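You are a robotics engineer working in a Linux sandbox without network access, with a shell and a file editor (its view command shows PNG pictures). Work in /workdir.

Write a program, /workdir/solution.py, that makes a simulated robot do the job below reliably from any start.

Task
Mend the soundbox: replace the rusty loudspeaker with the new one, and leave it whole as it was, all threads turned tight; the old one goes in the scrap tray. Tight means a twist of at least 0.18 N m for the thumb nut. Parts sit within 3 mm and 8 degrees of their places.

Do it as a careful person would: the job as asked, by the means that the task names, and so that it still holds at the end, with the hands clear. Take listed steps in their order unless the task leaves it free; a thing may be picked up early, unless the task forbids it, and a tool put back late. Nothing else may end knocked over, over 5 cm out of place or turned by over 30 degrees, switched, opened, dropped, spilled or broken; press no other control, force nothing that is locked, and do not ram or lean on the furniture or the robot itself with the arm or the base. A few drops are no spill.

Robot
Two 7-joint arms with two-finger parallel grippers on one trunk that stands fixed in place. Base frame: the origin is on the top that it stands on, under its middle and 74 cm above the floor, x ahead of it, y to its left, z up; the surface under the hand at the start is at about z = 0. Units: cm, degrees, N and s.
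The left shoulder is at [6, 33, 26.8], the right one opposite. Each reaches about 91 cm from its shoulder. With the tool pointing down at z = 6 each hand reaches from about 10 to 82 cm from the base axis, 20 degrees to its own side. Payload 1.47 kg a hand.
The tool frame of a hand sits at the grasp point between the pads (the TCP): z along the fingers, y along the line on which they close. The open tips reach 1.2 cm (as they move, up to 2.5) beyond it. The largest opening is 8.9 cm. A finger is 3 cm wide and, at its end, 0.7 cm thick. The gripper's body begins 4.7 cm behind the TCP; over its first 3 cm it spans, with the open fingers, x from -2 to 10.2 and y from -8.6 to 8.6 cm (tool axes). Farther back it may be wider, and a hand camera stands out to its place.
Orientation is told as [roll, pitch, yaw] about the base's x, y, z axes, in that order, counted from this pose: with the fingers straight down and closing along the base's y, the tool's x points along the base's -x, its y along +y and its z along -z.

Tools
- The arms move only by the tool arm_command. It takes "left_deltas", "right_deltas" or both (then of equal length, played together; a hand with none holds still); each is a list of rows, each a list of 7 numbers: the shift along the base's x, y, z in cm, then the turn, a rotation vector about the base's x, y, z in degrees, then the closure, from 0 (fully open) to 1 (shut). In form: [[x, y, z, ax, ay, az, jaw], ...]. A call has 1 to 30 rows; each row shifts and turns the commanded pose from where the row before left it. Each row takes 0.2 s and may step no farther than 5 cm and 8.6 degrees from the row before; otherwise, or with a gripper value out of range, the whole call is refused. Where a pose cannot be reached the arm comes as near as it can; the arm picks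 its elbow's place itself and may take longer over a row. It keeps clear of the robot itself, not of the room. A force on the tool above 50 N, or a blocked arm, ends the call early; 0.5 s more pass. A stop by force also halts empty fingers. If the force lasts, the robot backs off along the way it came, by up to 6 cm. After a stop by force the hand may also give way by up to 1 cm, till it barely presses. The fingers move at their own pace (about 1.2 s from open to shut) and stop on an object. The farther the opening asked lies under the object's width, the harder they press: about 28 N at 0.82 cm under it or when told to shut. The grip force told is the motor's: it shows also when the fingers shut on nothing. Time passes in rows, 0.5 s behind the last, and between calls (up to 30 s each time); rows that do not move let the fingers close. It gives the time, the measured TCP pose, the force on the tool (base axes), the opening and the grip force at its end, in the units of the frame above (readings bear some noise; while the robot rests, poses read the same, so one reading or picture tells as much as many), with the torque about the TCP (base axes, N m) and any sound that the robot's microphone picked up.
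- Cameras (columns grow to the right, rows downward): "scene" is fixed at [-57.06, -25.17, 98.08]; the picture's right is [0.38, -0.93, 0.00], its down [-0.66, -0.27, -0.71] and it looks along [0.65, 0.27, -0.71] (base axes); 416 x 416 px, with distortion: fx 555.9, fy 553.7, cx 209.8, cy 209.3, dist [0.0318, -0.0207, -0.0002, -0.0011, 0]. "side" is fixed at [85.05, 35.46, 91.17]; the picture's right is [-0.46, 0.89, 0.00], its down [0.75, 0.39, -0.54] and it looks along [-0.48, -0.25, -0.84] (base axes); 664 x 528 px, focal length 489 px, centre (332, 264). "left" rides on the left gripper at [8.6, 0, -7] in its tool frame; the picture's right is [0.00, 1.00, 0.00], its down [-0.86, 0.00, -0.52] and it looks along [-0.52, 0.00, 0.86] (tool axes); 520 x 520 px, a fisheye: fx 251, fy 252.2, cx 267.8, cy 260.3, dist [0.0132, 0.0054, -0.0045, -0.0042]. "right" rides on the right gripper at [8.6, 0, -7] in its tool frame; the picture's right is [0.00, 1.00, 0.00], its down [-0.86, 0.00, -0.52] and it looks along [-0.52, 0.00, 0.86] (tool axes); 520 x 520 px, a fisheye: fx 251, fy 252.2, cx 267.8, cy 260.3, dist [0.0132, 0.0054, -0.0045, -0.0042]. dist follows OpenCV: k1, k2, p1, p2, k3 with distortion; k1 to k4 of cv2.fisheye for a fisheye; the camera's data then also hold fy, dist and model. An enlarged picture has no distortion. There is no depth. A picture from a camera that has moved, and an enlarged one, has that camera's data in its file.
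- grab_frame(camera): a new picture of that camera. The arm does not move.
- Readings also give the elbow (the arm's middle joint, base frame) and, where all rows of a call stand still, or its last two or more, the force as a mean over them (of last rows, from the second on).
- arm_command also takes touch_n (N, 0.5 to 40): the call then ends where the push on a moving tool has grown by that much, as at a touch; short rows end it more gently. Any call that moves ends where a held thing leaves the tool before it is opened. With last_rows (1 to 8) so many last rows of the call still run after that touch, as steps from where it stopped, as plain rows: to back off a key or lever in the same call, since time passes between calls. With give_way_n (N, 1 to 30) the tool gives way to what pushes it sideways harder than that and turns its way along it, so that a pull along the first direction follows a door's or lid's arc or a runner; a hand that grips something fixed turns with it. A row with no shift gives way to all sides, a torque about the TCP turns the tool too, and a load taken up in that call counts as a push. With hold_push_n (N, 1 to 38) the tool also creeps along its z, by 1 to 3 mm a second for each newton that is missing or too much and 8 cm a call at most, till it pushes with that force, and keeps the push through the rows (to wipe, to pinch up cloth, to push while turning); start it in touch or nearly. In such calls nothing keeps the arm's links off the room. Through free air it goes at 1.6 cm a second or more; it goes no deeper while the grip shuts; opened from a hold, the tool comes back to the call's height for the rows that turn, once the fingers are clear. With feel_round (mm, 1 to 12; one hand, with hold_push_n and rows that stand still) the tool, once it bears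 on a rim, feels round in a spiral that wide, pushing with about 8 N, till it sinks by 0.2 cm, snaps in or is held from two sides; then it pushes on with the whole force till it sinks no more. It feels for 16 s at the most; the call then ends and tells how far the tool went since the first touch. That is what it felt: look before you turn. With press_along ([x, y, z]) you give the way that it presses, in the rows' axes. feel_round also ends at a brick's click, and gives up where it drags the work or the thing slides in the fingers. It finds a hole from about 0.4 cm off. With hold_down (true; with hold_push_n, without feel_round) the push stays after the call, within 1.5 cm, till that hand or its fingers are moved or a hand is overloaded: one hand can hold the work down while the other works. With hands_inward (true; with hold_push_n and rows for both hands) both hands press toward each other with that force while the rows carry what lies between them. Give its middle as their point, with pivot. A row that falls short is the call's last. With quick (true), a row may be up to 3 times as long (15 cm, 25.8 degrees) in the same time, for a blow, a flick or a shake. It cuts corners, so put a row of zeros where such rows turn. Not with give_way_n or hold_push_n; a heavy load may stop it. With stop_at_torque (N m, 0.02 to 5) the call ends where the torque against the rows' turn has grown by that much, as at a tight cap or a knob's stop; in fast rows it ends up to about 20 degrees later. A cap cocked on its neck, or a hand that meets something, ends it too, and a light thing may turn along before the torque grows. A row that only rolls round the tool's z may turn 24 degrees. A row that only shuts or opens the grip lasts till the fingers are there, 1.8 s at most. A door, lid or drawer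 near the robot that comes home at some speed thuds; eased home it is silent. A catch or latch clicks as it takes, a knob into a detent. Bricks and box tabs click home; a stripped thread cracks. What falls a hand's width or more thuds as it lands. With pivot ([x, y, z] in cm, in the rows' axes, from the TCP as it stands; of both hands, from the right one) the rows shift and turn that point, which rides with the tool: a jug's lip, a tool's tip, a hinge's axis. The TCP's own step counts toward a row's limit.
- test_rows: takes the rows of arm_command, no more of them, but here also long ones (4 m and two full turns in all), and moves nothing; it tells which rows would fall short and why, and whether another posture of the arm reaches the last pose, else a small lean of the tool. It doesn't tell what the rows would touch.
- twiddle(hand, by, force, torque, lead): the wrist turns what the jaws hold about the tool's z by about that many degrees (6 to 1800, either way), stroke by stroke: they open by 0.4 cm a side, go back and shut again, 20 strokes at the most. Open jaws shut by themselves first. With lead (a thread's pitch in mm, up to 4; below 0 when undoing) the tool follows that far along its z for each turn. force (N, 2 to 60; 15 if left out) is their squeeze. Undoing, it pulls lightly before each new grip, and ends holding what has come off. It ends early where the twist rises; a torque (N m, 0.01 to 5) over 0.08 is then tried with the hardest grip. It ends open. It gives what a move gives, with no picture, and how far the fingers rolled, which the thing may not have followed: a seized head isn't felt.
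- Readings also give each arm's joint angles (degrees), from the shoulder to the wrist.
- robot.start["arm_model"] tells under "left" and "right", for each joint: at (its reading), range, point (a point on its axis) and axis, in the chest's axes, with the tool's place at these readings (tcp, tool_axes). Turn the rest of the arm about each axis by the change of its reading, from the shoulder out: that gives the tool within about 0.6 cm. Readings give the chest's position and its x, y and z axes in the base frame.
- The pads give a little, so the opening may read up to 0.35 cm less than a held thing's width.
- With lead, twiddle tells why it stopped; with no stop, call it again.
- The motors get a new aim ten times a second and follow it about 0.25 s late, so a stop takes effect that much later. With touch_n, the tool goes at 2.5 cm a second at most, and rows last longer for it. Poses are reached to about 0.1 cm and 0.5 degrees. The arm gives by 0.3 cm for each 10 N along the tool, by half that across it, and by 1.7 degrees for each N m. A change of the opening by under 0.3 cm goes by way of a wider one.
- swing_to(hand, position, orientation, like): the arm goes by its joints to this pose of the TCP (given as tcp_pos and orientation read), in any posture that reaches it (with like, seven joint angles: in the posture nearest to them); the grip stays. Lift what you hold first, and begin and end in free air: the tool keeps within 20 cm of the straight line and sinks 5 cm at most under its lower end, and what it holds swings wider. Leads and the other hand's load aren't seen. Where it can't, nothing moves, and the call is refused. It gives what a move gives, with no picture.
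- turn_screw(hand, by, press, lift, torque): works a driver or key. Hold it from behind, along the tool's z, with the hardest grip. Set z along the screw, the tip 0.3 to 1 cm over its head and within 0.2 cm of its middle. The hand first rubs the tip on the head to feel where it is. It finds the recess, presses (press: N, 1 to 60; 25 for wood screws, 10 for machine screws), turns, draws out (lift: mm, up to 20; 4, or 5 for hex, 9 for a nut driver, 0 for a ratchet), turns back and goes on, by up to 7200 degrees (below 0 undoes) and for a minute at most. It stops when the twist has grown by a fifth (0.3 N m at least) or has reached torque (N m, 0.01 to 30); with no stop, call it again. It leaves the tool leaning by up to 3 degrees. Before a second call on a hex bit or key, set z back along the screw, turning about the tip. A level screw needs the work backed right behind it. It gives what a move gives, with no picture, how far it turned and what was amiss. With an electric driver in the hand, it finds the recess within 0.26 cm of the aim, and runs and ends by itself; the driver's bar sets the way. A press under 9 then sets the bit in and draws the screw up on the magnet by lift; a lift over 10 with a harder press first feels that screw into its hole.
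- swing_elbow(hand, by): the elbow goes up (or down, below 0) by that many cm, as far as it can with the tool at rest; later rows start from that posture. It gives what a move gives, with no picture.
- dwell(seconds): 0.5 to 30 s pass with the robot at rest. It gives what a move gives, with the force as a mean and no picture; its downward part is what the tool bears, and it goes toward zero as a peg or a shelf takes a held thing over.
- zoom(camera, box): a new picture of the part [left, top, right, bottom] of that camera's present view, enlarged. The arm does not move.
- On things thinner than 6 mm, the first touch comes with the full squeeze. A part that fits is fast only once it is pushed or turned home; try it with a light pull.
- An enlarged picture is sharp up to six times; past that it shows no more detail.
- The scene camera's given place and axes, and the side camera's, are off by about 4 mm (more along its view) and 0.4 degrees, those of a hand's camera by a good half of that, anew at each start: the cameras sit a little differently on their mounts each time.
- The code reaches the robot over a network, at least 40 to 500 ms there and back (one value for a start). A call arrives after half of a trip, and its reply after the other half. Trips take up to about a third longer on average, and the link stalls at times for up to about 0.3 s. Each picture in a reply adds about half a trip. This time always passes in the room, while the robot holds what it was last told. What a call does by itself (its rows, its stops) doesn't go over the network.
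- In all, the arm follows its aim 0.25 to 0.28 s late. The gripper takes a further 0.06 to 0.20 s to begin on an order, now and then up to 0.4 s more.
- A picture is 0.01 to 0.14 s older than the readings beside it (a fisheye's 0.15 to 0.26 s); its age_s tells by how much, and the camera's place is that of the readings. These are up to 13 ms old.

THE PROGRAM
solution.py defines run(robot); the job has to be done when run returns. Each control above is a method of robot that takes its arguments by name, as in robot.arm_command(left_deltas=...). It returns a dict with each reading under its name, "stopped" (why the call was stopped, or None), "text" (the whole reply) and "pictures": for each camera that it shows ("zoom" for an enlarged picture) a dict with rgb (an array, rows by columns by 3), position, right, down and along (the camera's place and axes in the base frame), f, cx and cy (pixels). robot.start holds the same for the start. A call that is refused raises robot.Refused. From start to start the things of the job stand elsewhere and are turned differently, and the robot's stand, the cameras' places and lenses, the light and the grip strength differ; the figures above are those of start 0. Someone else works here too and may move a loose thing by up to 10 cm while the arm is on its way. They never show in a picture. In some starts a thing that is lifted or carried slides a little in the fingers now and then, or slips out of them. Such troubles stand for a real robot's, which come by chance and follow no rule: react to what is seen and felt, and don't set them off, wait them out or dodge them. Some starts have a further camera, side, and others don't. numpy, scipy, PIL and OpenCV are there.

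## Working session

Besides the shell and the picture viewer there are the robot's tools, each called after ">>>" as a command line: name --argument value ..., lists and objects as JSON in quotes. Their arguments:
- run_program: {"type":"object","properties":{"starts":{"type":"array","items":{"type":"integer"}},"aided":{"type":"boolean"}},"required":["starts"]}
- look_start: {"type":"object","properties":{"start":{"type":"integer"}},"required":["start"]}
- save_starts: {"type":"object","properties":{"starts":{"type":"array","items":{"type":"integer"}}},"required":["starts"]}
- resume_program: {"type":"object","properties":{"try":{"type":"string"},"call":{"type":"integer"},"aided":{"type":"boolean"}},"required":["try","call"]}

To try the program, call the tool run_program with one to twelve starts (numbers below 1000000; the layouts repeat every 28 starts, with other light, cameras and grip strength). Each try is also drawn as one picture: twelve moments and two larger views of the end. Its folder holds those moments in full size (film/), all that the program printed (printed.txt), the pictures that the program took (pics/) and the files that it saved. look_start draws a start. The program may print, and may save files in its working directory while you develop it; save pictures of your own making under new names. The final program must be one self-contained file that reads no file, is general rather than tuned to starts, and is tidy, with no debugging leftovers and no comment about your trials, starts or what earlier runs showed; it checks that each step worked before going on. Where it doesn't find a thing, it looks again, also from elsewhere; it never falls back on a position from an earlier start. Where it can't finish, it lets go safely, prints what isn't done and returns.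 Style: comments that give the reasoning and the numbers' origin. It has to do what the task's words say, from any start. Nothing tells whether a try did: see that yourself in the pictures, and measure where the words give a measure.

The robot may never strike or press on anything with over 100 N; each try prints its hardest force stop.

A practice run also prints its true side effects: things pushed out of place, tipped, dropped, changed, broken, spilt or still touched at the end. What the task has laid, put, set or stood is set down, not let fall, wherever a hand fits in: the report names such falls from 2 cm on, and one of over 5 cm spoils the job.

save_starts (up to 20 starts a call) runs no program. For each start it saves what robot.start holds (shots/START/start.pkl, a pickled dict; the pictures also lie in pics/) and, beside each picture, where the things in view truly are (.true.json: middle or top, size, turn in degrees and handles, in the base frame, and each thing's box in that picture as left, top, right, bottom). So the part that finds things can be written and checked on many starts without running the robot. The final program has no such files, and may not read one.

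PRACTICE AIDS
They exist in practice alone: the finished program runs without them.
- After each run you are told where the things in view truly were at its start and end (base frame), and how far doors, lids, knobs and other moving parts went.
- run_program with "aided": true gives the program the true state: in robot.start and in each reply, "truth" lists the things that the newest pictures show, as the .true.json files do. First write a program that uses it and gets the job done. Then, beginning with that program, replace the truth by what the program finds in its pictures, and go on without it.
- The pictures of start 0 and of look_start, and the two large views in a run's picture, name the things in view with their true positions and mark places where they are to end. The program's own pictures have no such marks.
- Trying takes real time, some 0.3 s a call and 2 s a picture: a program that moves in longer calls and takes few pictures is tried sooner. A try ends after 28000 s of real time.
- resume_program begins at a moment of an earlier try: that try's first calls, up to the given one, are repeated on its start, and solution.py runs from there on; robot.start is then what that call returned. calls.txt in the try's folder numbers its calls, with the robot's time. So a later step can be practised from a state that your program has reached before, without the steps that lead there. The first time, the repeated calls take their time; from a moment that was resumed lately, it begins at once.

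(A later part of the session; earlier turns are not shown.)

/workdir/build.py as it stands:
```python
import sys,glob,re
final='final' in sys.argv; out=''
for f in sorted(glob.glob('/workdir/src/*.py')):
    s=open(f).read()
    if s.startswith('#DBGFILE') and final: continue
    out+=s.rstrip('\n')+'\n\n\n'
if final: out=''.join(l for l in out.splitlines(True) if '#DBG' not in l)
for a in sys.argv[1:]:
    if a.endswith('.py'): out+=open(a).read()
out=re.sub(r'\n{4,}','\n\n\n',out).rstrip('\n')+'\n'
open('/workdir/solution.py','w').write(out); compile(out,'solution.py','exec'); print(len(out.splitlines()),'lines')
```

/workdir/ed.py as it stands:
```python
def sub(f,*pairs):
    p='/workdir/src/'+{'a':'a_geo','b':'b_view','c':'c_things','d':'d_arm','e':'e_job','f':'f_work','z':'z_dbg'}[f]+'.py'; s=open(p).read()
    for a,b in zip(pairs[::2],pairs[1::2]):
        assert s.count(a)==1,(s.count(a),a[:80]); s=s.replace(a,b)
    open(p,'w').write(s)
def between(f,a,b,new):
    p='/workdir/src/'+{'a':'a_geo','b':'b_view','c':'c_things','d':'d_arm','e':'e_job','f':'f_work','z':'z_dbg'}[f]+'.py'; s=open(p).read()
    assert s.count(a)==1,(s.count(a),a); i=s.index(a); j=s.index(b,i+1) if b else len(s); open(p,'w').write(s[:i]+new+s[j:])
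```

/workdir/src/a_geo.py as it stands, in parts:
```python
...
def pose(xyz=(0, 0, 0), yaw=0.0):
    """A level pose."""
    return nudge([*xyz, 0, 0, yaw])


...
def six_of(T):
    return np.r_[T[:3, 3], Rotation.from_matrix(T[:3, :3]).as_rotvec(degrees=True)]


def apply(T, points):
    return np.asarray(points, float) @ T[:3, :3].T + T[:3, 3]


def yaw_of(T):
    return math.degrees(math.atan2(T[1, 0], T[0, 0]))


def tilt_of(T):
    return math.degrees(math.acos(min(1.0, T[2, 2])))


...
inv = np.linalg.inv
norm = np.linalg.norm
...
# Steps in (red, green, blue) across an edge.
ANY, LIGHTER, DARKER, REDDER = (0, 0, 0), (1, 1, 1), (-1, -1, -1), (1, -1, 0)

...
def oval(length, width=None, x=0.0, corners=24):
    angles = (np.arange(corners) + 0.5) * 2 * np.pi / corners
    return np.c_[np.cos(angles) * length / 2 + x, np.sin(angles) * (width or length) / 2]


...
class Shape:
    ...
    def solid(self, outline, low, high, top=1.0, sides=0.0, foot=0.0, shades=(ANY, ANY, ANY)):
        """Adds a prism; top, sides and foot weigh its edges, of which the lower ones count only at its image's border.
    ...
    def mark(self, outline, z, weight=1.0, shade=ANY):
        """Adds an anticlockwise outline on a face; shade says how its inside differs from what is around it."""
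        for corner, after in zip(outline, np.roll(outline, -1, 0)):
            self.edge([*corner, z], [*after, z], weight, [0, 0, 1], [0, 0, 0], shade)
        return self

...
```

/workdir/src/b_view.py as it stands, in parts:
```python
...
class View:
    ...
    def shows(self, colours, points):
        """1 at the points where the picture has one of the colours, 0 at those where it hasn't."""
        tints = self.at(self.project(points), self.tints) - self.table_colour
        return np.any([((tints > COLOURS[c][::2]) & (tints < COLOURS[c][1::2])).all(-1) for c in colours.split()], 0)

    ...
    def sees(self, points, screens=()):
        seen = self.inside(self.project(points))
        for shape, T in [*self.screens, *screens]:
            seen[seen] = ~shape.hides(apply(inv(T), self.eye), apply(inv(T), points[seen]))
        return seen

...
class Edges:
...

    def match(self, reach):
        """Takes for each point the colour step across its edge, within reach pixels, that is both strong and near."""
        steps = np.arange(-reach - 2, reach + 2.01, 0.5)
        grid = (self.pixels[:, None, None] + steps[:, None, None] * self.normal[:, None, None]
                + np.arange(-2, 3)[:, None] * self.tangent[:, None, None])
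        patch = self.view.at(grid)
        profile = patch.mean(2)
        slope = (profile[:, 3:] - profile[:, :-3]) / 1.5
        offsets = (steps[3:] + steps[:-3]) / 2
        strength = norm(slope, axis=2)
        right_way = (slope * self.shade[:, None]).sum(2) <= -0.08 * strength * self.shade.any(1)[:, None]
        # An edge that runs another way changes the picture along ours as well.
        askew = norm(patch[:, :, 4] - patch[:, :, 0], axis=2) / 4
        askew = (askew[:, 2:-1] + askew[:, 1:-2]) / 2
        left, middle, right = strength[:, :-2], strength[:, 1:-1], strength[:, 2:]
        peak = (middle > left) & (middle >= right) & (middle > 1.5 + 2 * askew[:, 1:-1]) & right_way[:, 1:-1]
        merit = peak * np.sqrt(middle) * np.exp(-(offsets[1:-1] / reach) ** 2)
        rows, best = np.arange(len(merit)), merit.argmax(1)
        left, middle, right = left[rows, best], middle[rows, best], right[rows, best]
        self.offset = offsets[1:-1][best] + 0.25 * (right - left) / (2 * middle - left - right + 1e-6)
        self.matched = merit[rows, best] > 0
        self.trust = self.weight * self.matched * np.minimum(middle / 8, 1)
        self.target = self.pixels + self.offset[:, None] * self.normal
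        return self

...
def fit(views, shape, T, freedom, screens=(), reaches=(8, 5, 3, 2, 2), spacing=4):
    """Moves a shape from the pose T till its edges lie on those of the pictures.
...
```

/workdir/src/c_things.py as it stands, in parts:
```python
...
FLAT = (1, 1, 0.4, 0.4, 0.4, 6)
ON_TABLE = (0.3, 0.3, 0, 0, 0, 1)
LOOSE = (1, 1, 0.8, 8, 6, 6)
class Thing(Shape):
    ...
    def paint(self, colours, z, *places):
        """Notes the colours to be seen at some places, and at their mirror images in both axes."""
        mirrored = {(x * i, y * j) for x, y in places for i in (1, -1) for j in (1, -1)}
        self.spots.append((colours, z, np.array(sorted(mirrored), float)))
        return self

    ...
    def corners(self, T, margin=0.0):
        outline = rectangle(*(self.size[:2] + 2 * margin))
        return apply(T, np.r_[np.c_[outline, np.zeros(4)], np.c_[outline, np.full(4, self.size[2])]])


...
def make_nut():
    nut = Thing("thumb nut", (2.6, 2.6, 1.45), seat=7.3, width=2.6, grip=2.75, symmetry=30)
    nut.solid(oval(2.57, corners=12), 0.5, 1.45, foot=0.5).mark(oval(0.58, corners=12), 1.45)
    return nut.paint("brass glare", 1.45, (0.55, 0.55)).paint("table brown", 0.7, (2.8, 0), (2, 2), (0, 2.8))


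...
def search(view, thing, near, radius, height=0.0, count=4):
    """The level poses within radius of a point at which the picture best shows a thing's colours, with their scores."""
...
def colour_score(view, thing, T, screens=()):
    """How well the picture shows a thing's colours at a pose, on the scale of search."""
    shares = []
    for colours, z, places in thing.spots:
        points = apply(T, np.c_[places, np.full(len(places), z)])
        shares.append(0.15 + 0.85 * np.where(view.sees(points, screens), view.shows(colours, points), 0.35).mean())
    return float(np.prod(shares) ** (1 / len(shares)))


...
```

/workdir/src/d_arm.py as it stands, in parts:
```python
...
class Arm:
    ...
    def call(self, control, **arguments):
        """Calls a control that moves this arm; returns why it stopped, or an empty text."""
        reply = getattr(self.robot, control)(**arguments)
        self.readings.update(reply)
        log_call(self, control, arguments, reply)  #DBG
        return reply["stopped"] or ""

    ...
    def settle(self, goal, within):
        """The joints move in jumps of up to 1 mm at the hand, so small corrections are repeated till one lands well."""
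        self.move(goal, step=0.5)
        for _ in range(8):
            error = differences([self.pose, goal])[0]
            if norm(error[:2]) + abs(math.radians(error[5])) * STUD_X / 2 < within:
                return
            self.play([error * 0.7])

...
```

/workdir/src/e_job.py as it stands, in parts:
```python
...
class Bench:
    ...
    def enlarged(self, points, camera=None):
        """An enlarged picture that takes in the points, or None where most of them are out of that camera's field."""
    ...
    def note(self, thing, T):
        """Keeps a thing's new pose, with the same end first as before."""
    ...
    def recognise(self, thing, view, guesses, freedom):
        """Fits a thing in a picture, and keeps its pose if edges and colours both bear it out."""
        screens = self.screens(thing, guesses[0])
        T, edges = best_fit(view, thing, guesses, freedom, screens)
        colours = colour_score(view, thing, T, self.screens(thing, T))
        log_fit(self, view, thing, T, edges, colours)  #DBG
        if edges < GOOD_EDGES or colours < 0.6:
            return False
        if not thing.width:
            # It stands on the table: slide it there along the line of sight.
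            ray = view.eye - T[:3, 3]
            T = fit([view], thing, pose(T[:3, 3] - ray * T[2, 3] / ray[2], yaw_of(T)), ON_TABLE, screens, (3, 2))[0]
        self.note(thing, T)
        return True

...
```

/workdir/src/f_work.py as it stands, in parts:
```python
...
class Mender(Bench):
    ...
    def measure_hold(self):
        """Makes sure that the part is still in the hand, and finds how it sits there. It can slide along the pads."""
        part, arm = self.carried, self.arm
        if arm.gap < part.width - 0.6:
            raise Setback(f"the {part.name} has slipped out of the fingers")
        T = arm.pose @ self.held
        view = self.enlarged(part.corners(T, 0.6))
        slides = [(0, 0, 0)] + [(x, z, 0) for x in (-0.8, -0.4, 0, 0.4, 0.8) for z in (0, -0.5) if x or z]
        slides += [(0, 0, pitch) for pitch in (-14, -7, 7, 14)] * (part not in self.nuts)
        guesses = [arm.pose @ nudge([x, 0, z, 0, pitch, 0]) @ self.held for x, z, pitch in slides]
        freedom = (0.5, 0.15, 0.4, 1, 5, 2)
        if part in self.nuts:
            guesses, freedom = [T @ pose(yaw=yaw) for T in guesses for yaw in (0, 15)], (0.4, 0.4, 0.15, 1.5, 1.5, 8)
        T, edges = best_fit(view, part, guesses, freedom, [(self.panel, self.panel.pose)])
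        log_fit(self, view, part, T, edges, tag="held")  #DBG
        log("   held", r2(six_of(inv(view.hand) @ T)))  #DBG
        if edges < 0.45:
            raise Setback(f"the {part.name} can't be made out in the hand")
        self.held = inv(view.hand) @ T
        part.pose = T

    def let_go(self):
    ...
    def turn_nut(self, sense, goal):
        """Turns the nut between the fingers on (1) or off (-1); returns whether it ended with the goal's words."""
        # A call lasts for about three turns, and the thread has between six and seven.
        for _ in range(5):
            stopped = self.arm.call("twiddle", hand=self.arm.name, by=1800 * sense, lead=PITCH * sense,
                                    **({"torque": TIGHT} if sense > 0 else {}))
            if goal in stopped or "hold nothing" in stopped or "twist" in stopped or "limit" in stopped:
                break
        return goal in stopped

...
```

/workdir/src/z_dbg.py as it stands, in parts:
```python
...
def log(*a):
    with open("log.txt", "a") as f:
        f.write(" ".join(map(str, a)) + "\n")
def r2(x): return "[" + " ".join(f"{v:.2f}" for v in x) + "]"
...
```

```bash
cd /workdir; python3 replay.py 014_start5 014_start12 014_start20 015_start0 > /tmp/before.txt; python3 - <<'E'
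from ed import *
sub('b','''        strength = norm(slope, axis=2)
        right_way = (slope * self.shade[:, None]).sum(2) <= -0.08 * strength * self.shade.any(1)[:, None]
''','''        # Where it is known how the colour changes across an edge, only that part of the step counts.
        shade = self.shade / (norm(self.shade, axis=1)[:, None] + 1e-9)
        strength = np.where(shade.any(1)[:, None], -(slope * shade[:, None]).sum(2), norm(slope, axis=2)).clip(0)
''',' & right_way[:, 1:-1]','','askew = norm(patch[:, :, 4] - patch[:, :, 0], axis=2) / 4','askew = self.strength(patch[:, :, 4] - patch[:, :, 0]) / 4')
between('b','        # Where it is known how','        # An edge that runs','        strength = self.strength(-slope).clip(0)\n')
sub('b','''    def match(self, reach):''','''    def strength(self, steps):
        """The size of colour steps; where it is known how the colour changes across an edge, only that part counts."""
        shade = self.shade[:, None] / (norm(self.shade, axis=1)[:, None, None] + 1e-9)
        return np.where(shade.any(2), (steps * shade).sum(2), norm(steps, axis=2))

    def match(self, reach):''','askew = self.strength(patch[:, :, 4] - patch[:, :, 0]) / 4','askew = abs(self.strength(patch[:, :, 4] - patch[:, :, 0])) / 4')
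E
python3 replay.py 014_start5 014_start12 014_start20 015_start0 > /tmp/after.txt; python3 - <<'E'
for a,b in zip(open('/tmp/before.txt'),open('/tmp/after.txt')):
    print(a.split()[0],' '.join(f"{x.split(',')[0]}>{y.split(':')[1].split(',')[0]}" for x,y in zip(a.split()[1:],b.split()[1:]) if x[2]!='t' and max(float(x[4:8]),float(y[4:8]))>.5))
E
python3 nutfit.py
```

```text
014_start5 01p:0.96>0.92 03n:0.97>0.97 06p:0.97>0.96 07p:0.98>0.98 08s:0.98>0.98 09p:0.83>0.98 10p:0.86>0.98 11p:0.97>0.97 12p:0.98>0.97 13p:0.94>0.99
014_start12 02n:0.95>0.95 03p:0.84>0.85 04s:0.99>0.99 05s:0.99>0.99 06s:0.99>0.99 07p:0.83>0.88 08p:0.88>0.89 09p:0.93>0.98 10p:0.87>0.98 11p:0.94>0.97 12p:0.86>0.92 13p:0.81>0.97 14p:0.64>0.77 15p:0.93>0.97 16p:0.90>0.87 17p:0.93>0.96 18p:0.86>0.99
014_start20 01p:0.94>0.96 02n:0.92>0.92 03s:0.93>0.93 04p:0.99>0.98 05p:0.98>0.98 06p:0.97>0.96 07p:0.78>0.77 08p:0.75>0.89
015_start0 01p:0.92>0.92 02n:0.89>0.89 03s:0.99>0.99 04p:0.90>0.99 05p:0.87>0.96 06p:0.85>0.98 07p:0.98>0.97 08p:0.83>0.96 09p:0.89>0.96 15p:0.88>0.96 17p:0.98>0.96 21p:0.90>0.91 22p:0.90>0.91 26p:0.61>0.62 29p:0.96>0.97 38p:0.89>0.97 40p:0.97>0.95 41p:0.95>0.95 44p:0.53>0.54 45p:0.91>0.91 49p:0.61>0.58 52p:0.97>0.97 53p:0.89>0.97 55p:0.97>0.96 59p:0.54>0.54 60p:0.91>0.91 63p:0.62>0.60 66p:0.97>0.97 67p:0.96>0.97 70p:0.66>0.65 71p:0.62>0.61 74p:0.64>0.63 75p:0.59>0.57 76p:0.99>0.98 77p:0.89>0.97 84p:0.89>0.98 85r:0.95>0.94 86r:0.91>0.91 87r:0.94>0.94 88r:0.92>0.92 89r:0.95>0.95 90p:0.94>0.98 91c:0.83>0.83 92c:0.89>0.89 93c:0.80>0.80 94c:0.88>0.88 95c:0.82>0.82 96p:0.95>0.97 97r:0.93>0.93 98r:0.89>0.89 99r:0.92>0.92 00s:0.89>0.89 01r:0.85>0.84 02r:0.91>0.91 03n:0.90>0.90 04n:0.88>0.88 05n:0.92>0.92 06p:0.83>0.81 07n:0.96>0.96 08p:0.78>0.99 09p:0.84>0.74 10n:0.96>0.96 11p:0.78>0.99 12p:0.82>0.80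 13n:0.96>0.96 14p:0.79>1.00 15p:0.79>0.76 16n:0.95>0.95 17p:0.78>0.99 18p:0.86>0.79 19n:0.94>0.94 20p:0.78>1.00 21p:0.86>0.79 22n:0.94>0.94 23p:0.79>1.00 24n:0.93>0.93 25n:0.90>0.90
['t0:10', 't0:11', 't0:12', 't0:13', 't0:14', 't0:16', 't0:19', 't0:39', 't0:42', 't0:54', 't0:57', 't0:78', 't0:79', 't0:80', '12:15', '12:17', '12:22', '12:24', 't5:12', 't5:14', 't5:16', 't5:18']
2.57 0.5 1.45 (0, 0, 0) 1
  dz  0.20  0.20  0.17  0.21  0.21  0.31  0.42  0.31  0.36  0.28  0.40  0.32  0.23  0.17 -0.01 -0.05 -0.08 -0.03  0.06 -0.00  0.06  0.06
  e   0.82  0.91  0.83  0.81  0.86  0.87  0.87  0.87  0.86  0.84  0.84  0.87  0.87  0.80  0.60  0.79  0.68  0.82  0.61  0.91  0.62  0.86
2.61 0.53 1.41 (1, 0, -2) 1
  dz  0.18  0.05  0.16  0.15  0.12  0.08  0.08  0.06  0.04  0.04  0.07  0.08  0.01  0.10  0.07  0.01  0.03  0.00  0.03  0.03  0.03  0.10
  e   0.70  0.63  0.63  0.64  0.81  0.77  0.79  0.76  0.81  0.76  0.80  0.77  0.75  0.65  0.84  0.82  0.83  0.93  0.85  0.87  0.83  0.88
2.61 0.5 1.41 (1, 0, -2) 0.3
  dz  0.13  0.05  0.11  0.13  0.06  0.02  0.03  0.01  0.00 -0.01  0.02  0.02 -0.03  0.06  0.03 -0.05 -0.01 -0.04  0.01  0.01  0.01  0.06
  e   0.74  0.79  0.82  0.72  0.82  0.78  0.85  0.78  0.81  0.80  0.81  0.80  0.78  0.82  0.90  0.87  0.90  0.93  0.92  0.90  0.91  0.89
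2.61 0.46 1.41 (1, 0, -2) 0.3
  dz  0.07  0.00  0.10  0.10 -0.01 -0.04  0.05 -0.06  0.03 -0.08  0.04 -0.05 -0.09  0.04 -0.03 -0.12 -0.08 -0.11 -0.05 -0.04 -0.05  0.01
  e   0.75  0.85  0.87  0.85  0.82  0.76  0.80  0.78  0.64  0.78  0.73  0.77  0.77  0.84  0.81  0.90  0.79  0.87  0.86  0.89  0.85  0.90
2.59 0.5 1.42 (1, 0, -2) 0.3
  dz  0.19  0.10  0.15  0.16  0.16  0.11  0.10  0.08  0.07  0.06  0.10  0.10  0.02  0.10  0.11  0.03  0.07  0.04  0.09  0.09  0.09  0.14
  e   0.76  0.81  0.84  0.75  0.81  0.75  0.85  0.79  0.81  0.80  0.81  0.78  0.80  0.85  0.91  0.92  0.88  0.86  0.93  0.88  0.92  0.89
2.61 0.5 1.41 (1, 0, -1.5) 0.3
  dz  0.09  0.05  0.11  0.12  0.06  0.07  0.11  0.07  0.07  0.05  0.10  0.08  0.03  0.06  0.05 -0.05  0.01 -0.05  0.02 -0.02  0.02  0.04
  e   0.87  0.83  0.82  0.73  0.78  0.87  0.88  0.87  0.90  0.88  0.87  0.89  0.79  0.83  0.91  0.84  0.92  0.92  0.90  0.89  0.91  0.90
```

```bash
cd /workdir; python3 - <<'E'
from ed import *
sub('a','ANY, LIGHTER, DARKER, REDDER = (0, 0, 0), (1, 1, 1), (-1, -1, -1), (1, -1, 0)','ANY, LIGHTER, DARKER, REDDER, YELLOWER = (0, 0, 0), (1, 1, 1), (-1, -1, -1), (1, -1, 0), (1, 0, -1.6)')
sub('c','''    nut.solid(oval(2.57, corners=12), 0.5, 1.45, foot=0.5).mark(oval(0.58, corners=12), 1.45)
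    return nut.paint("brass glare", 1.45, (0.55, 0.55)).paint("table brown", 0.7, (2.8, 0), (2, 2), (0, 2.8))''',
'''    # Its chamfer makes a second edge 0.5 mm inside the outline, but only at the outline does the colour change.
    nut.solid(oval(2.62, corners=12), 0.5, 1.41, foot=1, shades=(YELLOWER, ANY, YELLOWER)).mark(oval(0.58, corners=12), 1.45, 0.3)
    return nut.paint("brass glare", 1.45, (0.55, 0.55)).paint("table brown black", 0.7, (2.8, 0), (2, 2), (0, 2.8))''',
'''    """How well the picture shows a thing's colours at a pose, on the scale of search."""
    shares = []
    for colours, z, places in thing.spots:
        points = apply(T, np.c_[places, np.full(len(places), z)])
        shares.append(0.15 + 0.85 * np.where(view.sees(points, screens), view.shows(colours, points), 0.35).mean())
    return float(np.prod(shares) ** (1 / len(shares)))
''','''    """How well the picture shows a thing's colours at a pose, as far as they are in sight; on the scale of search."""
    shares = []
    for colours, z, places in thing.spots:
        points = apply(T, np.c_[places, np.full(len(places), z)])
        shown = view.shows(colours, points)[view.sees(points, screens)]
        shares.append(0.15 + 0.85 * (shown.sum() + 0.3) / (len(shown) + 0.5))
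    return float(np.prod(shares) ** (1 / len(shares)))


def at_known_height(view, thing, T, z, screens=()):
    """One picture tells distance worst of all; this slides a fit along the line of sight to a level pose at a height."""
    ray = view.eye - apply(T, [0, 0, thing.size[2] / 2])
    level = pose(T[:3, 3] + ray * (z - T[2, 3]) / ray[2], yaw_of(T))
    return fit([view], thing, level, LEVEL, screens, (3, 2))[0]
''','ON_TABLE = (0.3, 0.3, 0, 0, 0, 1)','LEVEL = (0.3, 0.3, 0, 0, 0, 1)')
between('e','        if not thing.width:\n            # It stands','        self.note(thing, T)\n        return True','''        rest = thing.seat if thing in self.built else 0
        if not thing.width or abs(T[2, 3] - rest) < 0.2 and tilt_of(T) < 3:
            T = at_known_height(view, thing, T, rest, screens)
''')
sub('f','''        self.held = inv(view.hand) @ T
        part.pose = T
''','''        if part in self.nuts and abs(T[2, 3] - expected[2, 3]) < 0.2 and tilt_of(expected) < 2:
            T = at_known_height(view, part, T, expected[2, 3])
        self.held, part.pose = inv(view.hand) @ T, T
        log("   held", r2(six_of(self.held)))  #DBG
''','''        log("   held", r2(six_of(inv(view.hand) @ T)))  #DBG
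''','','''        T = arm.pose @ self.held
        view = self.enlarged(part.corners(T, 0.6))''','''        expected = arm.pose @ self.held
        view = self.enlarged(part.corners(expected, 0.6))''','''        for _ in range(5):
            stopped = self.arm.call("twiddle"''','''        for _ in range(8):
            stopped = self.arm.call("twiddle"''')
E
python3 build.py; grep -n "" runs/015_start0/calls.txt | sed -n '1,3p'; grep -n " 8[67][0-9]\.[0-9]" runs/015_start0/calls.txt | cut -c1-120 | head
```

```text
1355 lines
1:1 1.8 s arm_command
2:2 3.6 s swing_to
3:3 5.6 s arm_command
275:275 860.8 s arm_command
276:276 863.4 s arm_command
277:277 864.7 s arm_command
278:278 866.3 s arm_command
279:279 866.6 s zoom
280:280 867.2 s test_rows
281:281 874.0 s arm_command
282:282 875.2 s arm_command
283:283 875.5 s zoom
```

>>> run_program --starts '[0,12,5,1]'

```text
start 0: the program ran to its end; ended at 1275 s after 360 calls; force stops 0; side effects: none; picture: runs/016_start0/film.png
truly, at the start (base frame, cm): speaker panel middle [38.3, 12.7, 4.5], turned -103.0 degrees; new loudspeaker middle [60.2, 37.6, 2.3], turned -136.0 degrees; rear cover middle [38.3, 12.7, 5.7], turned -103.0 degrees; thumb nut middle [39.6, 18.4, 8.0], turned -103.0 degrees; thumb nut middle [36.9, 6.9, 8.0], turned -103.0 degrees; pod scrap top [13.4, -10.3, 0.4], turned -161.0 degrees; leaflet middle [60.2, -2.1, 13.3], turned -132.0 degrees; spares board middle [53.3, 40.2, 0.8], turned -147.0 degrees; scrap tray middle [13.4, -10.3, 1.5], turned -161.0 degrees
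truly, at the end (base frame, cm): speaker panel middle [38.0, 12.8, 4.5], turned -102.0 degrees; new loudspeaker middle [38.0, 12.8, 4.3], turned -102.0 degrees; clamp strap middle [38.0, 12.8, 6.4], turned -102.0 degrees; rear cover middle [38.0, 12.8, 5.7], turned -102.0 degrees; thumb nut middle [39.2, 18.6, 8.0], turned -47.0 degrees; thumb nut middle [36.8, 7.0, 8.0], turned -55.0 degrees; rusty loudspeaker middle [13.2, -10.3, 2.0], turned -161.0 degrees; pod scrap top [13.4, -10.3, 0.4], turned -161.0 degrees; leaflet middle [60.2, -2.1, 13.3], turned -132.0 degrees; spares board middle [53.3, 40.2, 0.8], turned -147.0 degrees
The soundbox is mended.

start 12: the program ran to its end; ended at 1213 s after 386 calls; force stops 0; side effects: none; picture: runs/016_start12/film.png
truly, at the start (base frame, cm): speaker panel middle [19.3, -13.2, 4.5], turned -54.0 degrees; new loudspeaker middle [25.6, 21.3, 2.8], turned -110.0 degrees; rear cover middle [19.3, -13.2, 5.7], turned -54.0 degrees; thumb nut middle [15.8, -8.4, 8.0], turned -54.0 degrees; thumb nut middle [22.8, -17.9, 8.0], turned -54.0 degrees; pod scrap top [25.1, -47.2, 0.4], turned -109.0 degrees; leaflet middle [50.9, -8.2, 13.3], turned -94.0 degrees; scrap tray middle [25.1, -47.2, 1.5], turned -109.0 degrees; spares board middle [22.0, 16.0, 0.8], turned -117.0 degrees
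truly, at the end (base frame, cm): speaker panel middle [19.2, -13.2, 4.5], turned -54.0 degrees; new loudspeaker middle [19.2, -13.2, 4.3], turned -54.0 degrees; rear cover middle [19.2, -13.2, 5.7], turned -54.0 degrees; thumb nut middle [15.7, -8.4, 8.0], turned -153.0 degrees; thumb nut middle [22.7, -18.0, 8.0], turned 166.0 degrees; rusty loudspeaker middle [26.9, -46.2, 2.0], turned -109.0 degrees; pod scrap top [25.1, -47.2, 0.4], turned -109.0 degrees; leaflet middle [50.9, -8.2, 13.3], turned -94.0 degrees; scrap tray middle [25.1, -47.2, 1.5], turned -109.0 degrees; spares board middle [22.0, 16.0, 0.8], turned -117.0 degrees
The soundbox is mended.

start 5: the program ran to its end; ended at 1183 s after 336 calls; force stops 0; side effects: none; picture: runs/016_start5/film.png
truly, at the start (base frame, cm): speaker panel middle [24.7, 20.2, 4.5], turned -153.0 degrees; new loudspeaker middle [50.4, 26.2, 1.6], turned 65.0 degrees; rear cover middle [24.7, 20.2, 5.7], turned -153.0 degrees; thumb nut middle [29.9, 22.8, 8.0], turned -153.0 degrees; thumb nut middle [19.4, 17.5, 8.0], turned -153.0 degrees; pod scrap top [11.9, -9.7, 0.4], turned -134.0 degrees; leaflet middle [52.7, 2.9, 13.3], turned -129.0 degrees; spares board middle [46.1, 37.9, 0.8], turned -130.0 degrees; scrap tray middle [11.9, -9.7, 1.5], turned -134.0 degrees
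truly, at the end (base frame, cm): speaker panel middle [24.6, 20.4, 4.5], turned -153.0 degrees; new loudspeaker middle [24.6, 20.3, 4.3], turned -153.0 degrees; clamp strap middle [24.6, 20.5, 6.4], turned -153.0 degrees; rear cover middle [24.6, 20.4, 5.7], turned -153.0 degrees; thumb nut middle [29.9, 23.0, 8.0], turned -78.0 degrees; thumb nut middle [19.3, 17.7, 8.0], turned 81.0 degrees; rusty loudspeaker middle [13.7, -8.0, 2.0], turned -156.0 degrees; pod scrap top [11.9, -9.7, 0.4], turned -134.0 degrees; leaflet middle [52.7, 2.9, 13.3], turned -129.0 degrees; scrap tray middle [11.9, -9.7, 1.5], turned -134.0 degrees; spares board middle [46.1, 37.9, 0.8], turned -130.0 degrees
The soundbox is mended.

start 1: the program ran to its end; ended at 1192 s after 351 calls; force stops 0; side effects: none; picture: runs/016_start1/film.png
truly, at the start (base frame, cm): speaker panel middle [40.1, 11.6, 4.5], turned -115.0 degrees; new loudspeaker middle [57.4, 30.5, 1.6], turned -66.0 degrees; rear cover middle [40.1, 11.6, 5.7], turned -115.0 degrees; thumb nut middle [42.5, 16.9, 8.0], turned -115.0 degrees; thumb nut middle [37.6, 6.2, 8.0], turned -115.0 degrees; pod scrap top [13.2, -10.5, 0.4], turned -160.0 degrees; spares board middle [49.4, 39.5, 0.8], turned -123.0 degrees; leaflet middle [59.7, -0.5, 13.3], turned -132.0 degrees; scrap tray middle [13.2, -10.5, 1.5], turned -160.0 degrees
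truly, at the end (base frame, cm): speaker panel middle [40.0, 11.6, 4.5], turned -115.0 degrees; new loudspeaker middle [40.0, 11.5, 4.3], turned -115.0 degrees; clamp strap middle [40.0, 11.5, 6.4], turned -115.0 degrees; rear cover middle [40.1, 11.6, 5.7], turned -115.0 degrees; thumb nut middle [42.5, 16.9, 8.0], turned 143.0 degrees; thumb nut middle [37.6, 6.2, 8.0], turned -57.0 degrees; rusty loudspeaker middle [13.0, -10.5, 2.0], turned -161.0 degrees; pod scrap top [13.2, -10.5, 0.4], turned -160.0 degrees; leaflet middle [59.7, -0.5, 13.3], turned -132.0 degrees; spares board middle [49.4, 39.5, 0.8], turned -123.0 degrees
The soundbox is mended.
```

View /workdir/runs/016_start0/film.png

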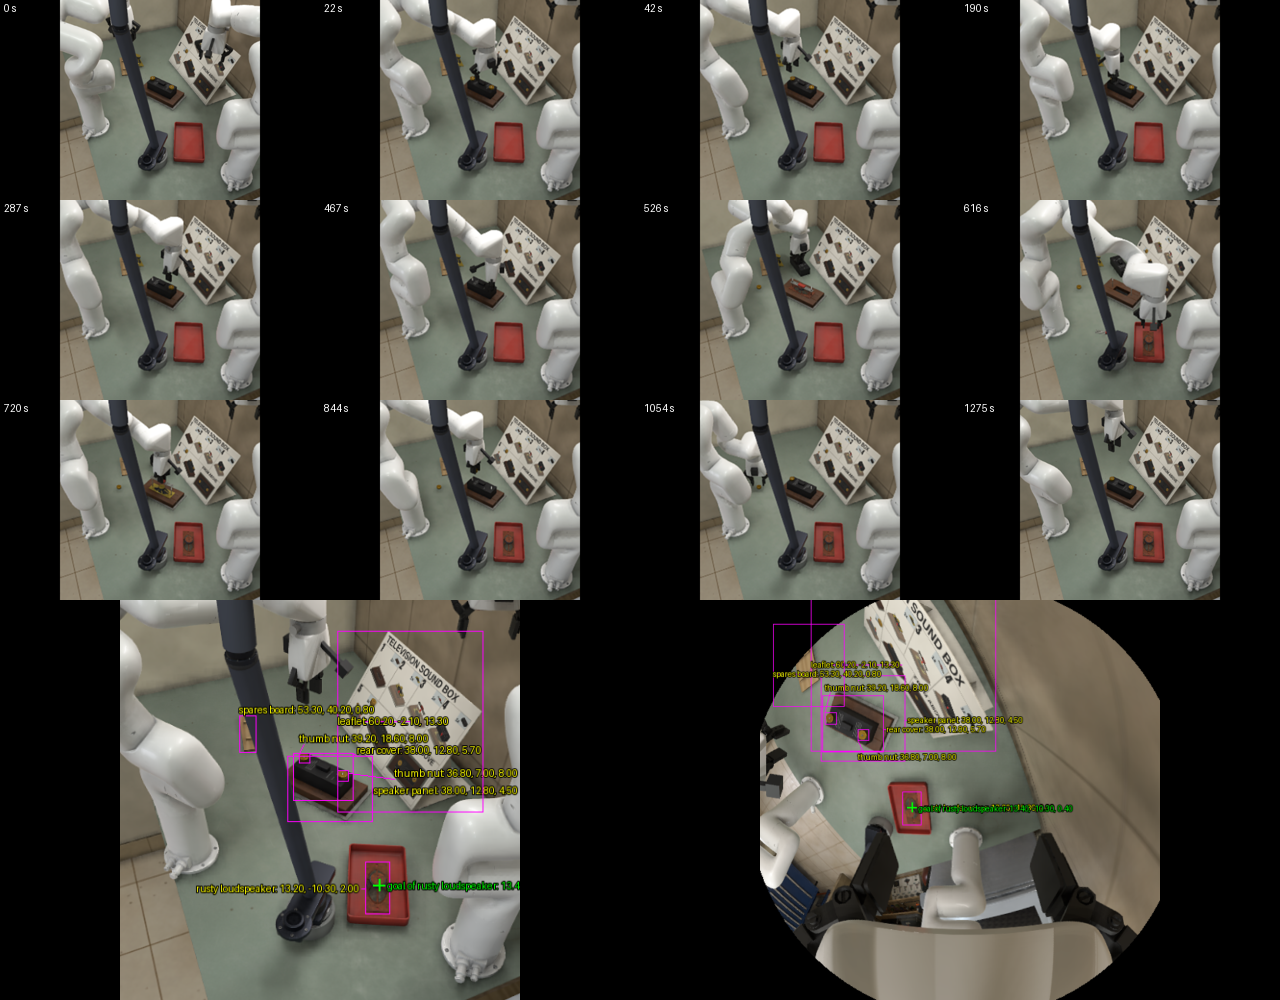

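```bash
cd /workdir; for s in 0 12 5 1; do echo == $s; grep -h "AIM\|SEAT\|SETBACK\|label\|calib" runs/016_start$s/log.txt | cut -c1-110; grep -h " twi " runs/016_start$s/log.txt | sed -E "s/.*'by': (-?[0-9]+).*\} \[([^]]*)\].*j [-0-9]+ [-0-9]+/\1 \2/" | cut -c1-150; done | head -120; cat runs/016_start0/printed.txt; ls runs/016_start0 | grep -v fit
```

```text
== 0
calibration [-0.02 -0.04 0.48 -0.18 -0.18 0.35] -0.0043 [0.02 -0.00 -0.46 -0.01 -0.02 -0.02] 0.45
   label [0.94 0.42]
   AIM new loudspeaker [0.00 0.00] off [0.02 0.00 -0.58 0.12 -0.11 -0.01] False
   SEAT new loudspeaker [0.03 -0.02 0.03 0.12 -0.11 -0.11]
   SEATED new loudspeaker [-0.07 -0.01 0.00 0.00 0.00 0.05]
   AIM clamp strap [0.00 0.00] off [0.02 0.04 -0.58 -0.03 0.34 0.05] False
   SEAT clamp strap [-0.05 -0.09 0.03 -0.03 0.04 -0.15]
   SEATED clamp strap [-0.01 -0.07 0.00 0.00 0.00 0.02]
   AIM rear cover [0.00 0.00] off [0.04 0.01 -0.69 -0.11 -0.17 -0.00] False
   SEAT rear cover [-0.01 -0.06 0.07 0.19 0.03 -0.00]
   SEATED rear cover [-0.01 -0.05 0.00 0.00 0.00 0.08]
   AIM thumb nut [0.00 0.00] off [0.01 -0.06 -0.06 0.06 -0.05 -0.03] True
   AIM thumb nut [0.00 0.00] off [0.03 0.02 -0.62 0.17 -0.16 0.22] False
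   SEAT thumb nut [0.04 0.06 0.02 -0.13 0.04 -0.18]
   SEATED thumb nut [-0.00 -0.01 0.00 0.00 0.00 2.83]
   AIM thumb nut [0.00 0.00] off [0.01 0.02 -0.64 -0.02 0.03 -0.04] False
   SEAT thumb nut [0.00 0.02 -0.03 -0.02 0.03 -0.04]
   SEATED thumb nut [-0.03 -0.02 0.00 0.00 0.00 1.05]
-1800 39.62 18.40 10.19  ['fingers rolled: -960.0', 'strokes: 6']
-1800 39.58 18.43 10.37  ['fingers rolled: -900.0', 'strokes: 6']
-1800 39.45 18.45 11.00 it has come off its thread and is still held ['fingers rolled: -665.0', 'strokes: 6']
-1800 36.85 6.96 10.23  ['fingers rolled: -930.0', 'strokes: 6']
-1800 36.89 6.97 10.36  ['fingers rolled: -900.0', 'strokes: 6']
-1800 36.92 6.91 10.90 it has come off its thread and is still held ['fingers rolled: -360.0', 'strokes: 3']
1800 39.36 18.50 10.35  ['fingers rolled: 1020.0', 'strokes: 7']
1800 39.18 18.56 10.16  ['fingers rolled: 900.0', 'strokes: 6']
1800 39.27 18.62 10.02 the twist at the wrist rose to the torque asked for ['fingers rolled: 323.0', 'strokes: 4']
1800 36.82 7.03 10.19  ['fingers rolled: 990.0', 'strokes: 7']
1800 36.76 7.02 9.99  ['fingers rolled: 900.0', 'strokes: 6']
1800 36.82 7.03 9.88 the twist at the wrist rose to the torque asked for ['fingers rolled: 314.0', 'strokes: 6']
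== 12
calibration [0.17 0.15 -0.34 -0.13 -0.19 -0.02] -0.0027 [-0.07 -0.20 0.02 -0.00 -0.01 -0.01] 0.33
   label [0.90 0.39]
   AIM new loudspeaker [0.00 0.00] off [0.03 0.07 -0.62 -0.30 -0.25 0.40] False
   SEAT new loudspeaker [0.02 -0.03 0.02 0.19 0.05 -0.20]
   SEATED new loudspeaker [-0.01 0.04 0.00 0.00 0.00 -0.14]
   AIM clamp strap [0.00 0.00] off [-0.04 -0.02 -0.56 -0.22 0.03 -0.01] False
   SEAT clamp strap [-0.02 -0.04 0.02 -0.22 0.03 -0.11]
   SEATED clamp strap [-0.01 0.04 0.00 0.00 0.00 -0.11]
   AIM rear cover [0.00 0.00] off [-0.03 -0.01 -0.57 -0.06 -0.00 0.22] False
   SEAT rear cover [-0.03 0.05 0.03 0.04 -0.00 -0.18]
   SEATED rear cover [0.07 -0.03 0.00 0.00 0.00 -0.23]
   AIM thumb nut [0.00 0.00] off [-0.06 0.00 0.04 -0.31 0.20 0.02] True
   AIM thumb nut [0.00 0.00] off [0.02 -0.03 -0.72 0.02 -0.00 0.09] False
   SEAT thumb nut [-0.00 -0.02 -0.01 0.02 -0.00 0.09]
   SEATED thumb nut [-0.01 0.00 0.00 0.00 0.00 3.28]
   AIM thumb nut [0.00 0.00] off [0.02 0.03 -0.15 0.03 0.02 -0.02] True
   AIM thumb nut [0.00 0.00] off [-0.03 0.00 -0.09 0.08 -0.10 -0.01] True
   AIM thumb nut [0.00 0.00] off [-0.02 -0.06 -0.07 0.15 -0.07 0.35] True
   AIM thumb nut [0.07 0.00] off [-0.15 0.04 -0.02 0.03 0.04 0.04] True
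   AIM thumb nut [-0.07 0.00] off [0.08 0.03 -0.59 -0.02 0.02 -0.02] False
   SEAT thumb nut [0.12 -0.01 -0.05 0.08 -0.08 -0.02]
   SEATED thumb nut [-0.02 -0.01 0.00 0.00 0.00 -0.97]
-1800 15.83 -8.39 10.19  ['fingers rolled: -860.0', 'strokes: 6']
-1800 15.81 -8.40 10.35  ['fingers rolled: -900.0', 'strokes: 6']
-1800 15.80 -8.34 11.02 it has come off its thread and is still held ['fingers rolled: -550.0', 'strokes: 4']
-1800 22.76 -17.92 10.18  ['fingers rolled: -840.0', 'strokes: 6']
-1800 22.72 -17.97 10.41  ['fingers rolled: -900.0', 'strokes: 6']
-1800 22.80 -17.97 10.98 it has come off its thread and is still held ['fingers rolled: -540.0', 'strokes: 4']
1800 15.76 -8.43 10.18  ['fingers rolled: 1160.0', 'strokes: 7']
1800 15.78 -8.41 9.96  ['fingers rolled: 900.0', 'strokes: 6']
1800 15.76 -8.43 9.88 the twist at the wrist rose to the torque asked for ['fingers rolled: 148.0', 'strokes: 3']
1800 22.72 -17.97 10.11  ['fingers rolled: 1170.0', 'strokes: 7']
1800 22.69 -17.99 9.81  ['fingers rolled: 900.0', 'strokes: 6']
1800 22.72 -17.95 9.78 the twist at the wrist rose to the torque asked for ['fingers rolled: 201.0', 'strokes: 4']
== 5
calibration [0.25 -0.02 0.27 -0.14 -0.03 -0.07] -0.0035 [0.05 0.26 -0.08 0.01 -0.01 0.00] 0.49
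   label [0.34 0.84]
   AIM new loudspeaker [0.00 0.00] off [0.03 0.01 -0.61 -0.31 -0.27 0.06] False
   SEAT new loudspeaker [0.05 -0.09 -0.00 0.19 0.03 -0.04]
   SEATED new loudspeaker [-0.02 0.08 0.00 0.00 0.00 -0.03]
   AIM clamp strap [0.00 0.00] off [0.03 0.07 -0.64 0.32 -0.20 0.03] False
   SEAT clamp strap [-0.08 -0.02 -0.00 -0.08 0.30 -0.07]
   SEATED clamp strap [0.07 0.04 0.00 0.00 0.00 0.03]
   AIM rear cover [0.00 0.00] off [0.06 -0.01 -0.63 -0.34 0.08 -0.20] False
   SEAT rear cover [-0.08 0.03 0.00 0.16 -0.02 0.20]
   SEATED rear cover [0.04 -0.01 0.00 0.00 0.00 0.23]
   AIM thumb nut [0.00 0.00] off [-0.00 -0.02 -0.65 0.05 0.04 0.06] False
   SEAT thumb nut [0.02 -0.01 -0.02 -0.05 0.04 0.16]
   SEATED thumb nut [0.01 -0.03 0.00 0.00 0.00 0.48]
   AIM thumb nut [0.00 0.00] off [0.03 0.08 -0.56 0.05 0.08 -0.02] False
   SEAT thumb nut [0.02 -0.07 -0.05 0.05 0.08 -0.02]
   SEATED thumb nut [-0.02 -0.01 0.00 0.00 0.00 12.86]
-1800 29.94 22.88 10.32  ['fingers rolled: -870.0', 'strokes: 6']
-1800 29.89 22.91 10.41  ['fingers rolled: -900.0', 'strokes: 6']
-1800 29.91 22.88 10.53  ['fingers rolled: -623.0', 'strokes: 6']
-1800 30.08 22.97 11.10 it has come off its thread and is still held ['fingers rolled: -161.0', 'strokes: 3']
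-1800 19.38 17.57 10.30  ['fingers rolled: -880.0', 'strokes: 6']
-1800 19.38 17.52 10.46  ['fingers rolled: -930.0', 'strokes: 6']
-1800 19.36 17.51 10.92 it has come off its thread and is still held ['fingers rolled: -370.0', 'strokes: 3']
1800 29.94 22.98 10.07  ['fingers rolled: 1150.0', 'strokes: 7']
1800 29.88 22.99 9.88  ['fingers rolled: 900.0', 'strokes: 6']
1800 29.95 22.98 9.81 the twist at the wrist rose to the torque asked for ['fingers rolled: 183.0', 'strokes: 4']
1800 19.37 17.65 10.10  ['fingers rolled: 1180.0', 'strokes: 7']
1800 19.33 17.72 9.89  ['fingers rolled: 900.0', 'strokes: 6']
1800 19.30 17.74 9.85 the twist at the wrist rose to the torque asked for ['fingers rolled: 146.0', 'strokes: 3']
== 1
calibration [-0.20 0.15 0.57 -0.28 -0.01 -0.17] -0.0008 [-0.24 0.27 0.05 0.02 -0.00 -0.03] 0.51
   label [0.97 0.39]
   AIM new loudspeaker [0.00 0.00] off [0.07 0.01 -0.64 0.13 -0.08 0.32] False
   SEAT new loudspeaker [-0.06 -0.05 0.03 0.03 0.22 -0.18]
   SEATED new loudspeaker [-0.07 -0.02 0.00 0.00 0.00 -0.15]
   AIM clamp strap [0.00 0.00] off [0.01 -0.06 -0.54 0.02 -0.07 -0.06] False
   SEAT clamp strap [-0.02 -0.03 0.04 0.02 0.03 -0.06]
   SEATED clamp strap [-0.01 -0.02 0.00 0.00 0.00 0.07]
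   AIM rear cover [0.00 0.00] off [-0.04 -0.03 -0.60 0.07 -0.08 -0.03] False
   SEAT rear cover [0.06 -0.08 0.04 0.07 -0.08 -0.03]
   SEATED rear cover [0.06 -0.08 0.00 0.00 0.00 -0.01]
   AIM thumb nut [0.00 0.00] off [-0.01 0.02 -0.62 0.04 -0.01 0.06] False
   SEAT thumb nut [-0.01 -0.04 -0.04 -0.06 0.09 0.06]
   SEATED thumb nut [0.02 -0.02 0.00 0.00 0.00 1.64]
   AIM thumb nut [0.00 0.00] off [0.01 0.08 -0.54 -0.28 0.34 0.02] False
   SEAT thumb nut [0.02 0.03 -0.04 0.12 -0.06 0.01]
   SEATED thumb nut [0.01 -0.00 0.00 0.00 0.00 12.89]
-1800 42.51 16.94 10.22  ['fingers rolled: -780.0', 'strokes: 5']
-1800 42.54 16.91 10.32  ['fingers rolled: -720.0', 'strokes: 5']
-1800 42.56 16.96 10.97 it has come off its thread and is still held ['fingers rolled: -720.0', 'strokes: 5']
-1800 37.62 6.21 10.21  ['fingers rolled: -950.0', 'strokes: 6']
-1800 37.59 6.23 10.41  ['fingers rolled: -900.0', 'strokes: 6']
The soundbox is mended.
calls.txt
film
film.png
log.txt
pics
printed.txt
solution.py
```

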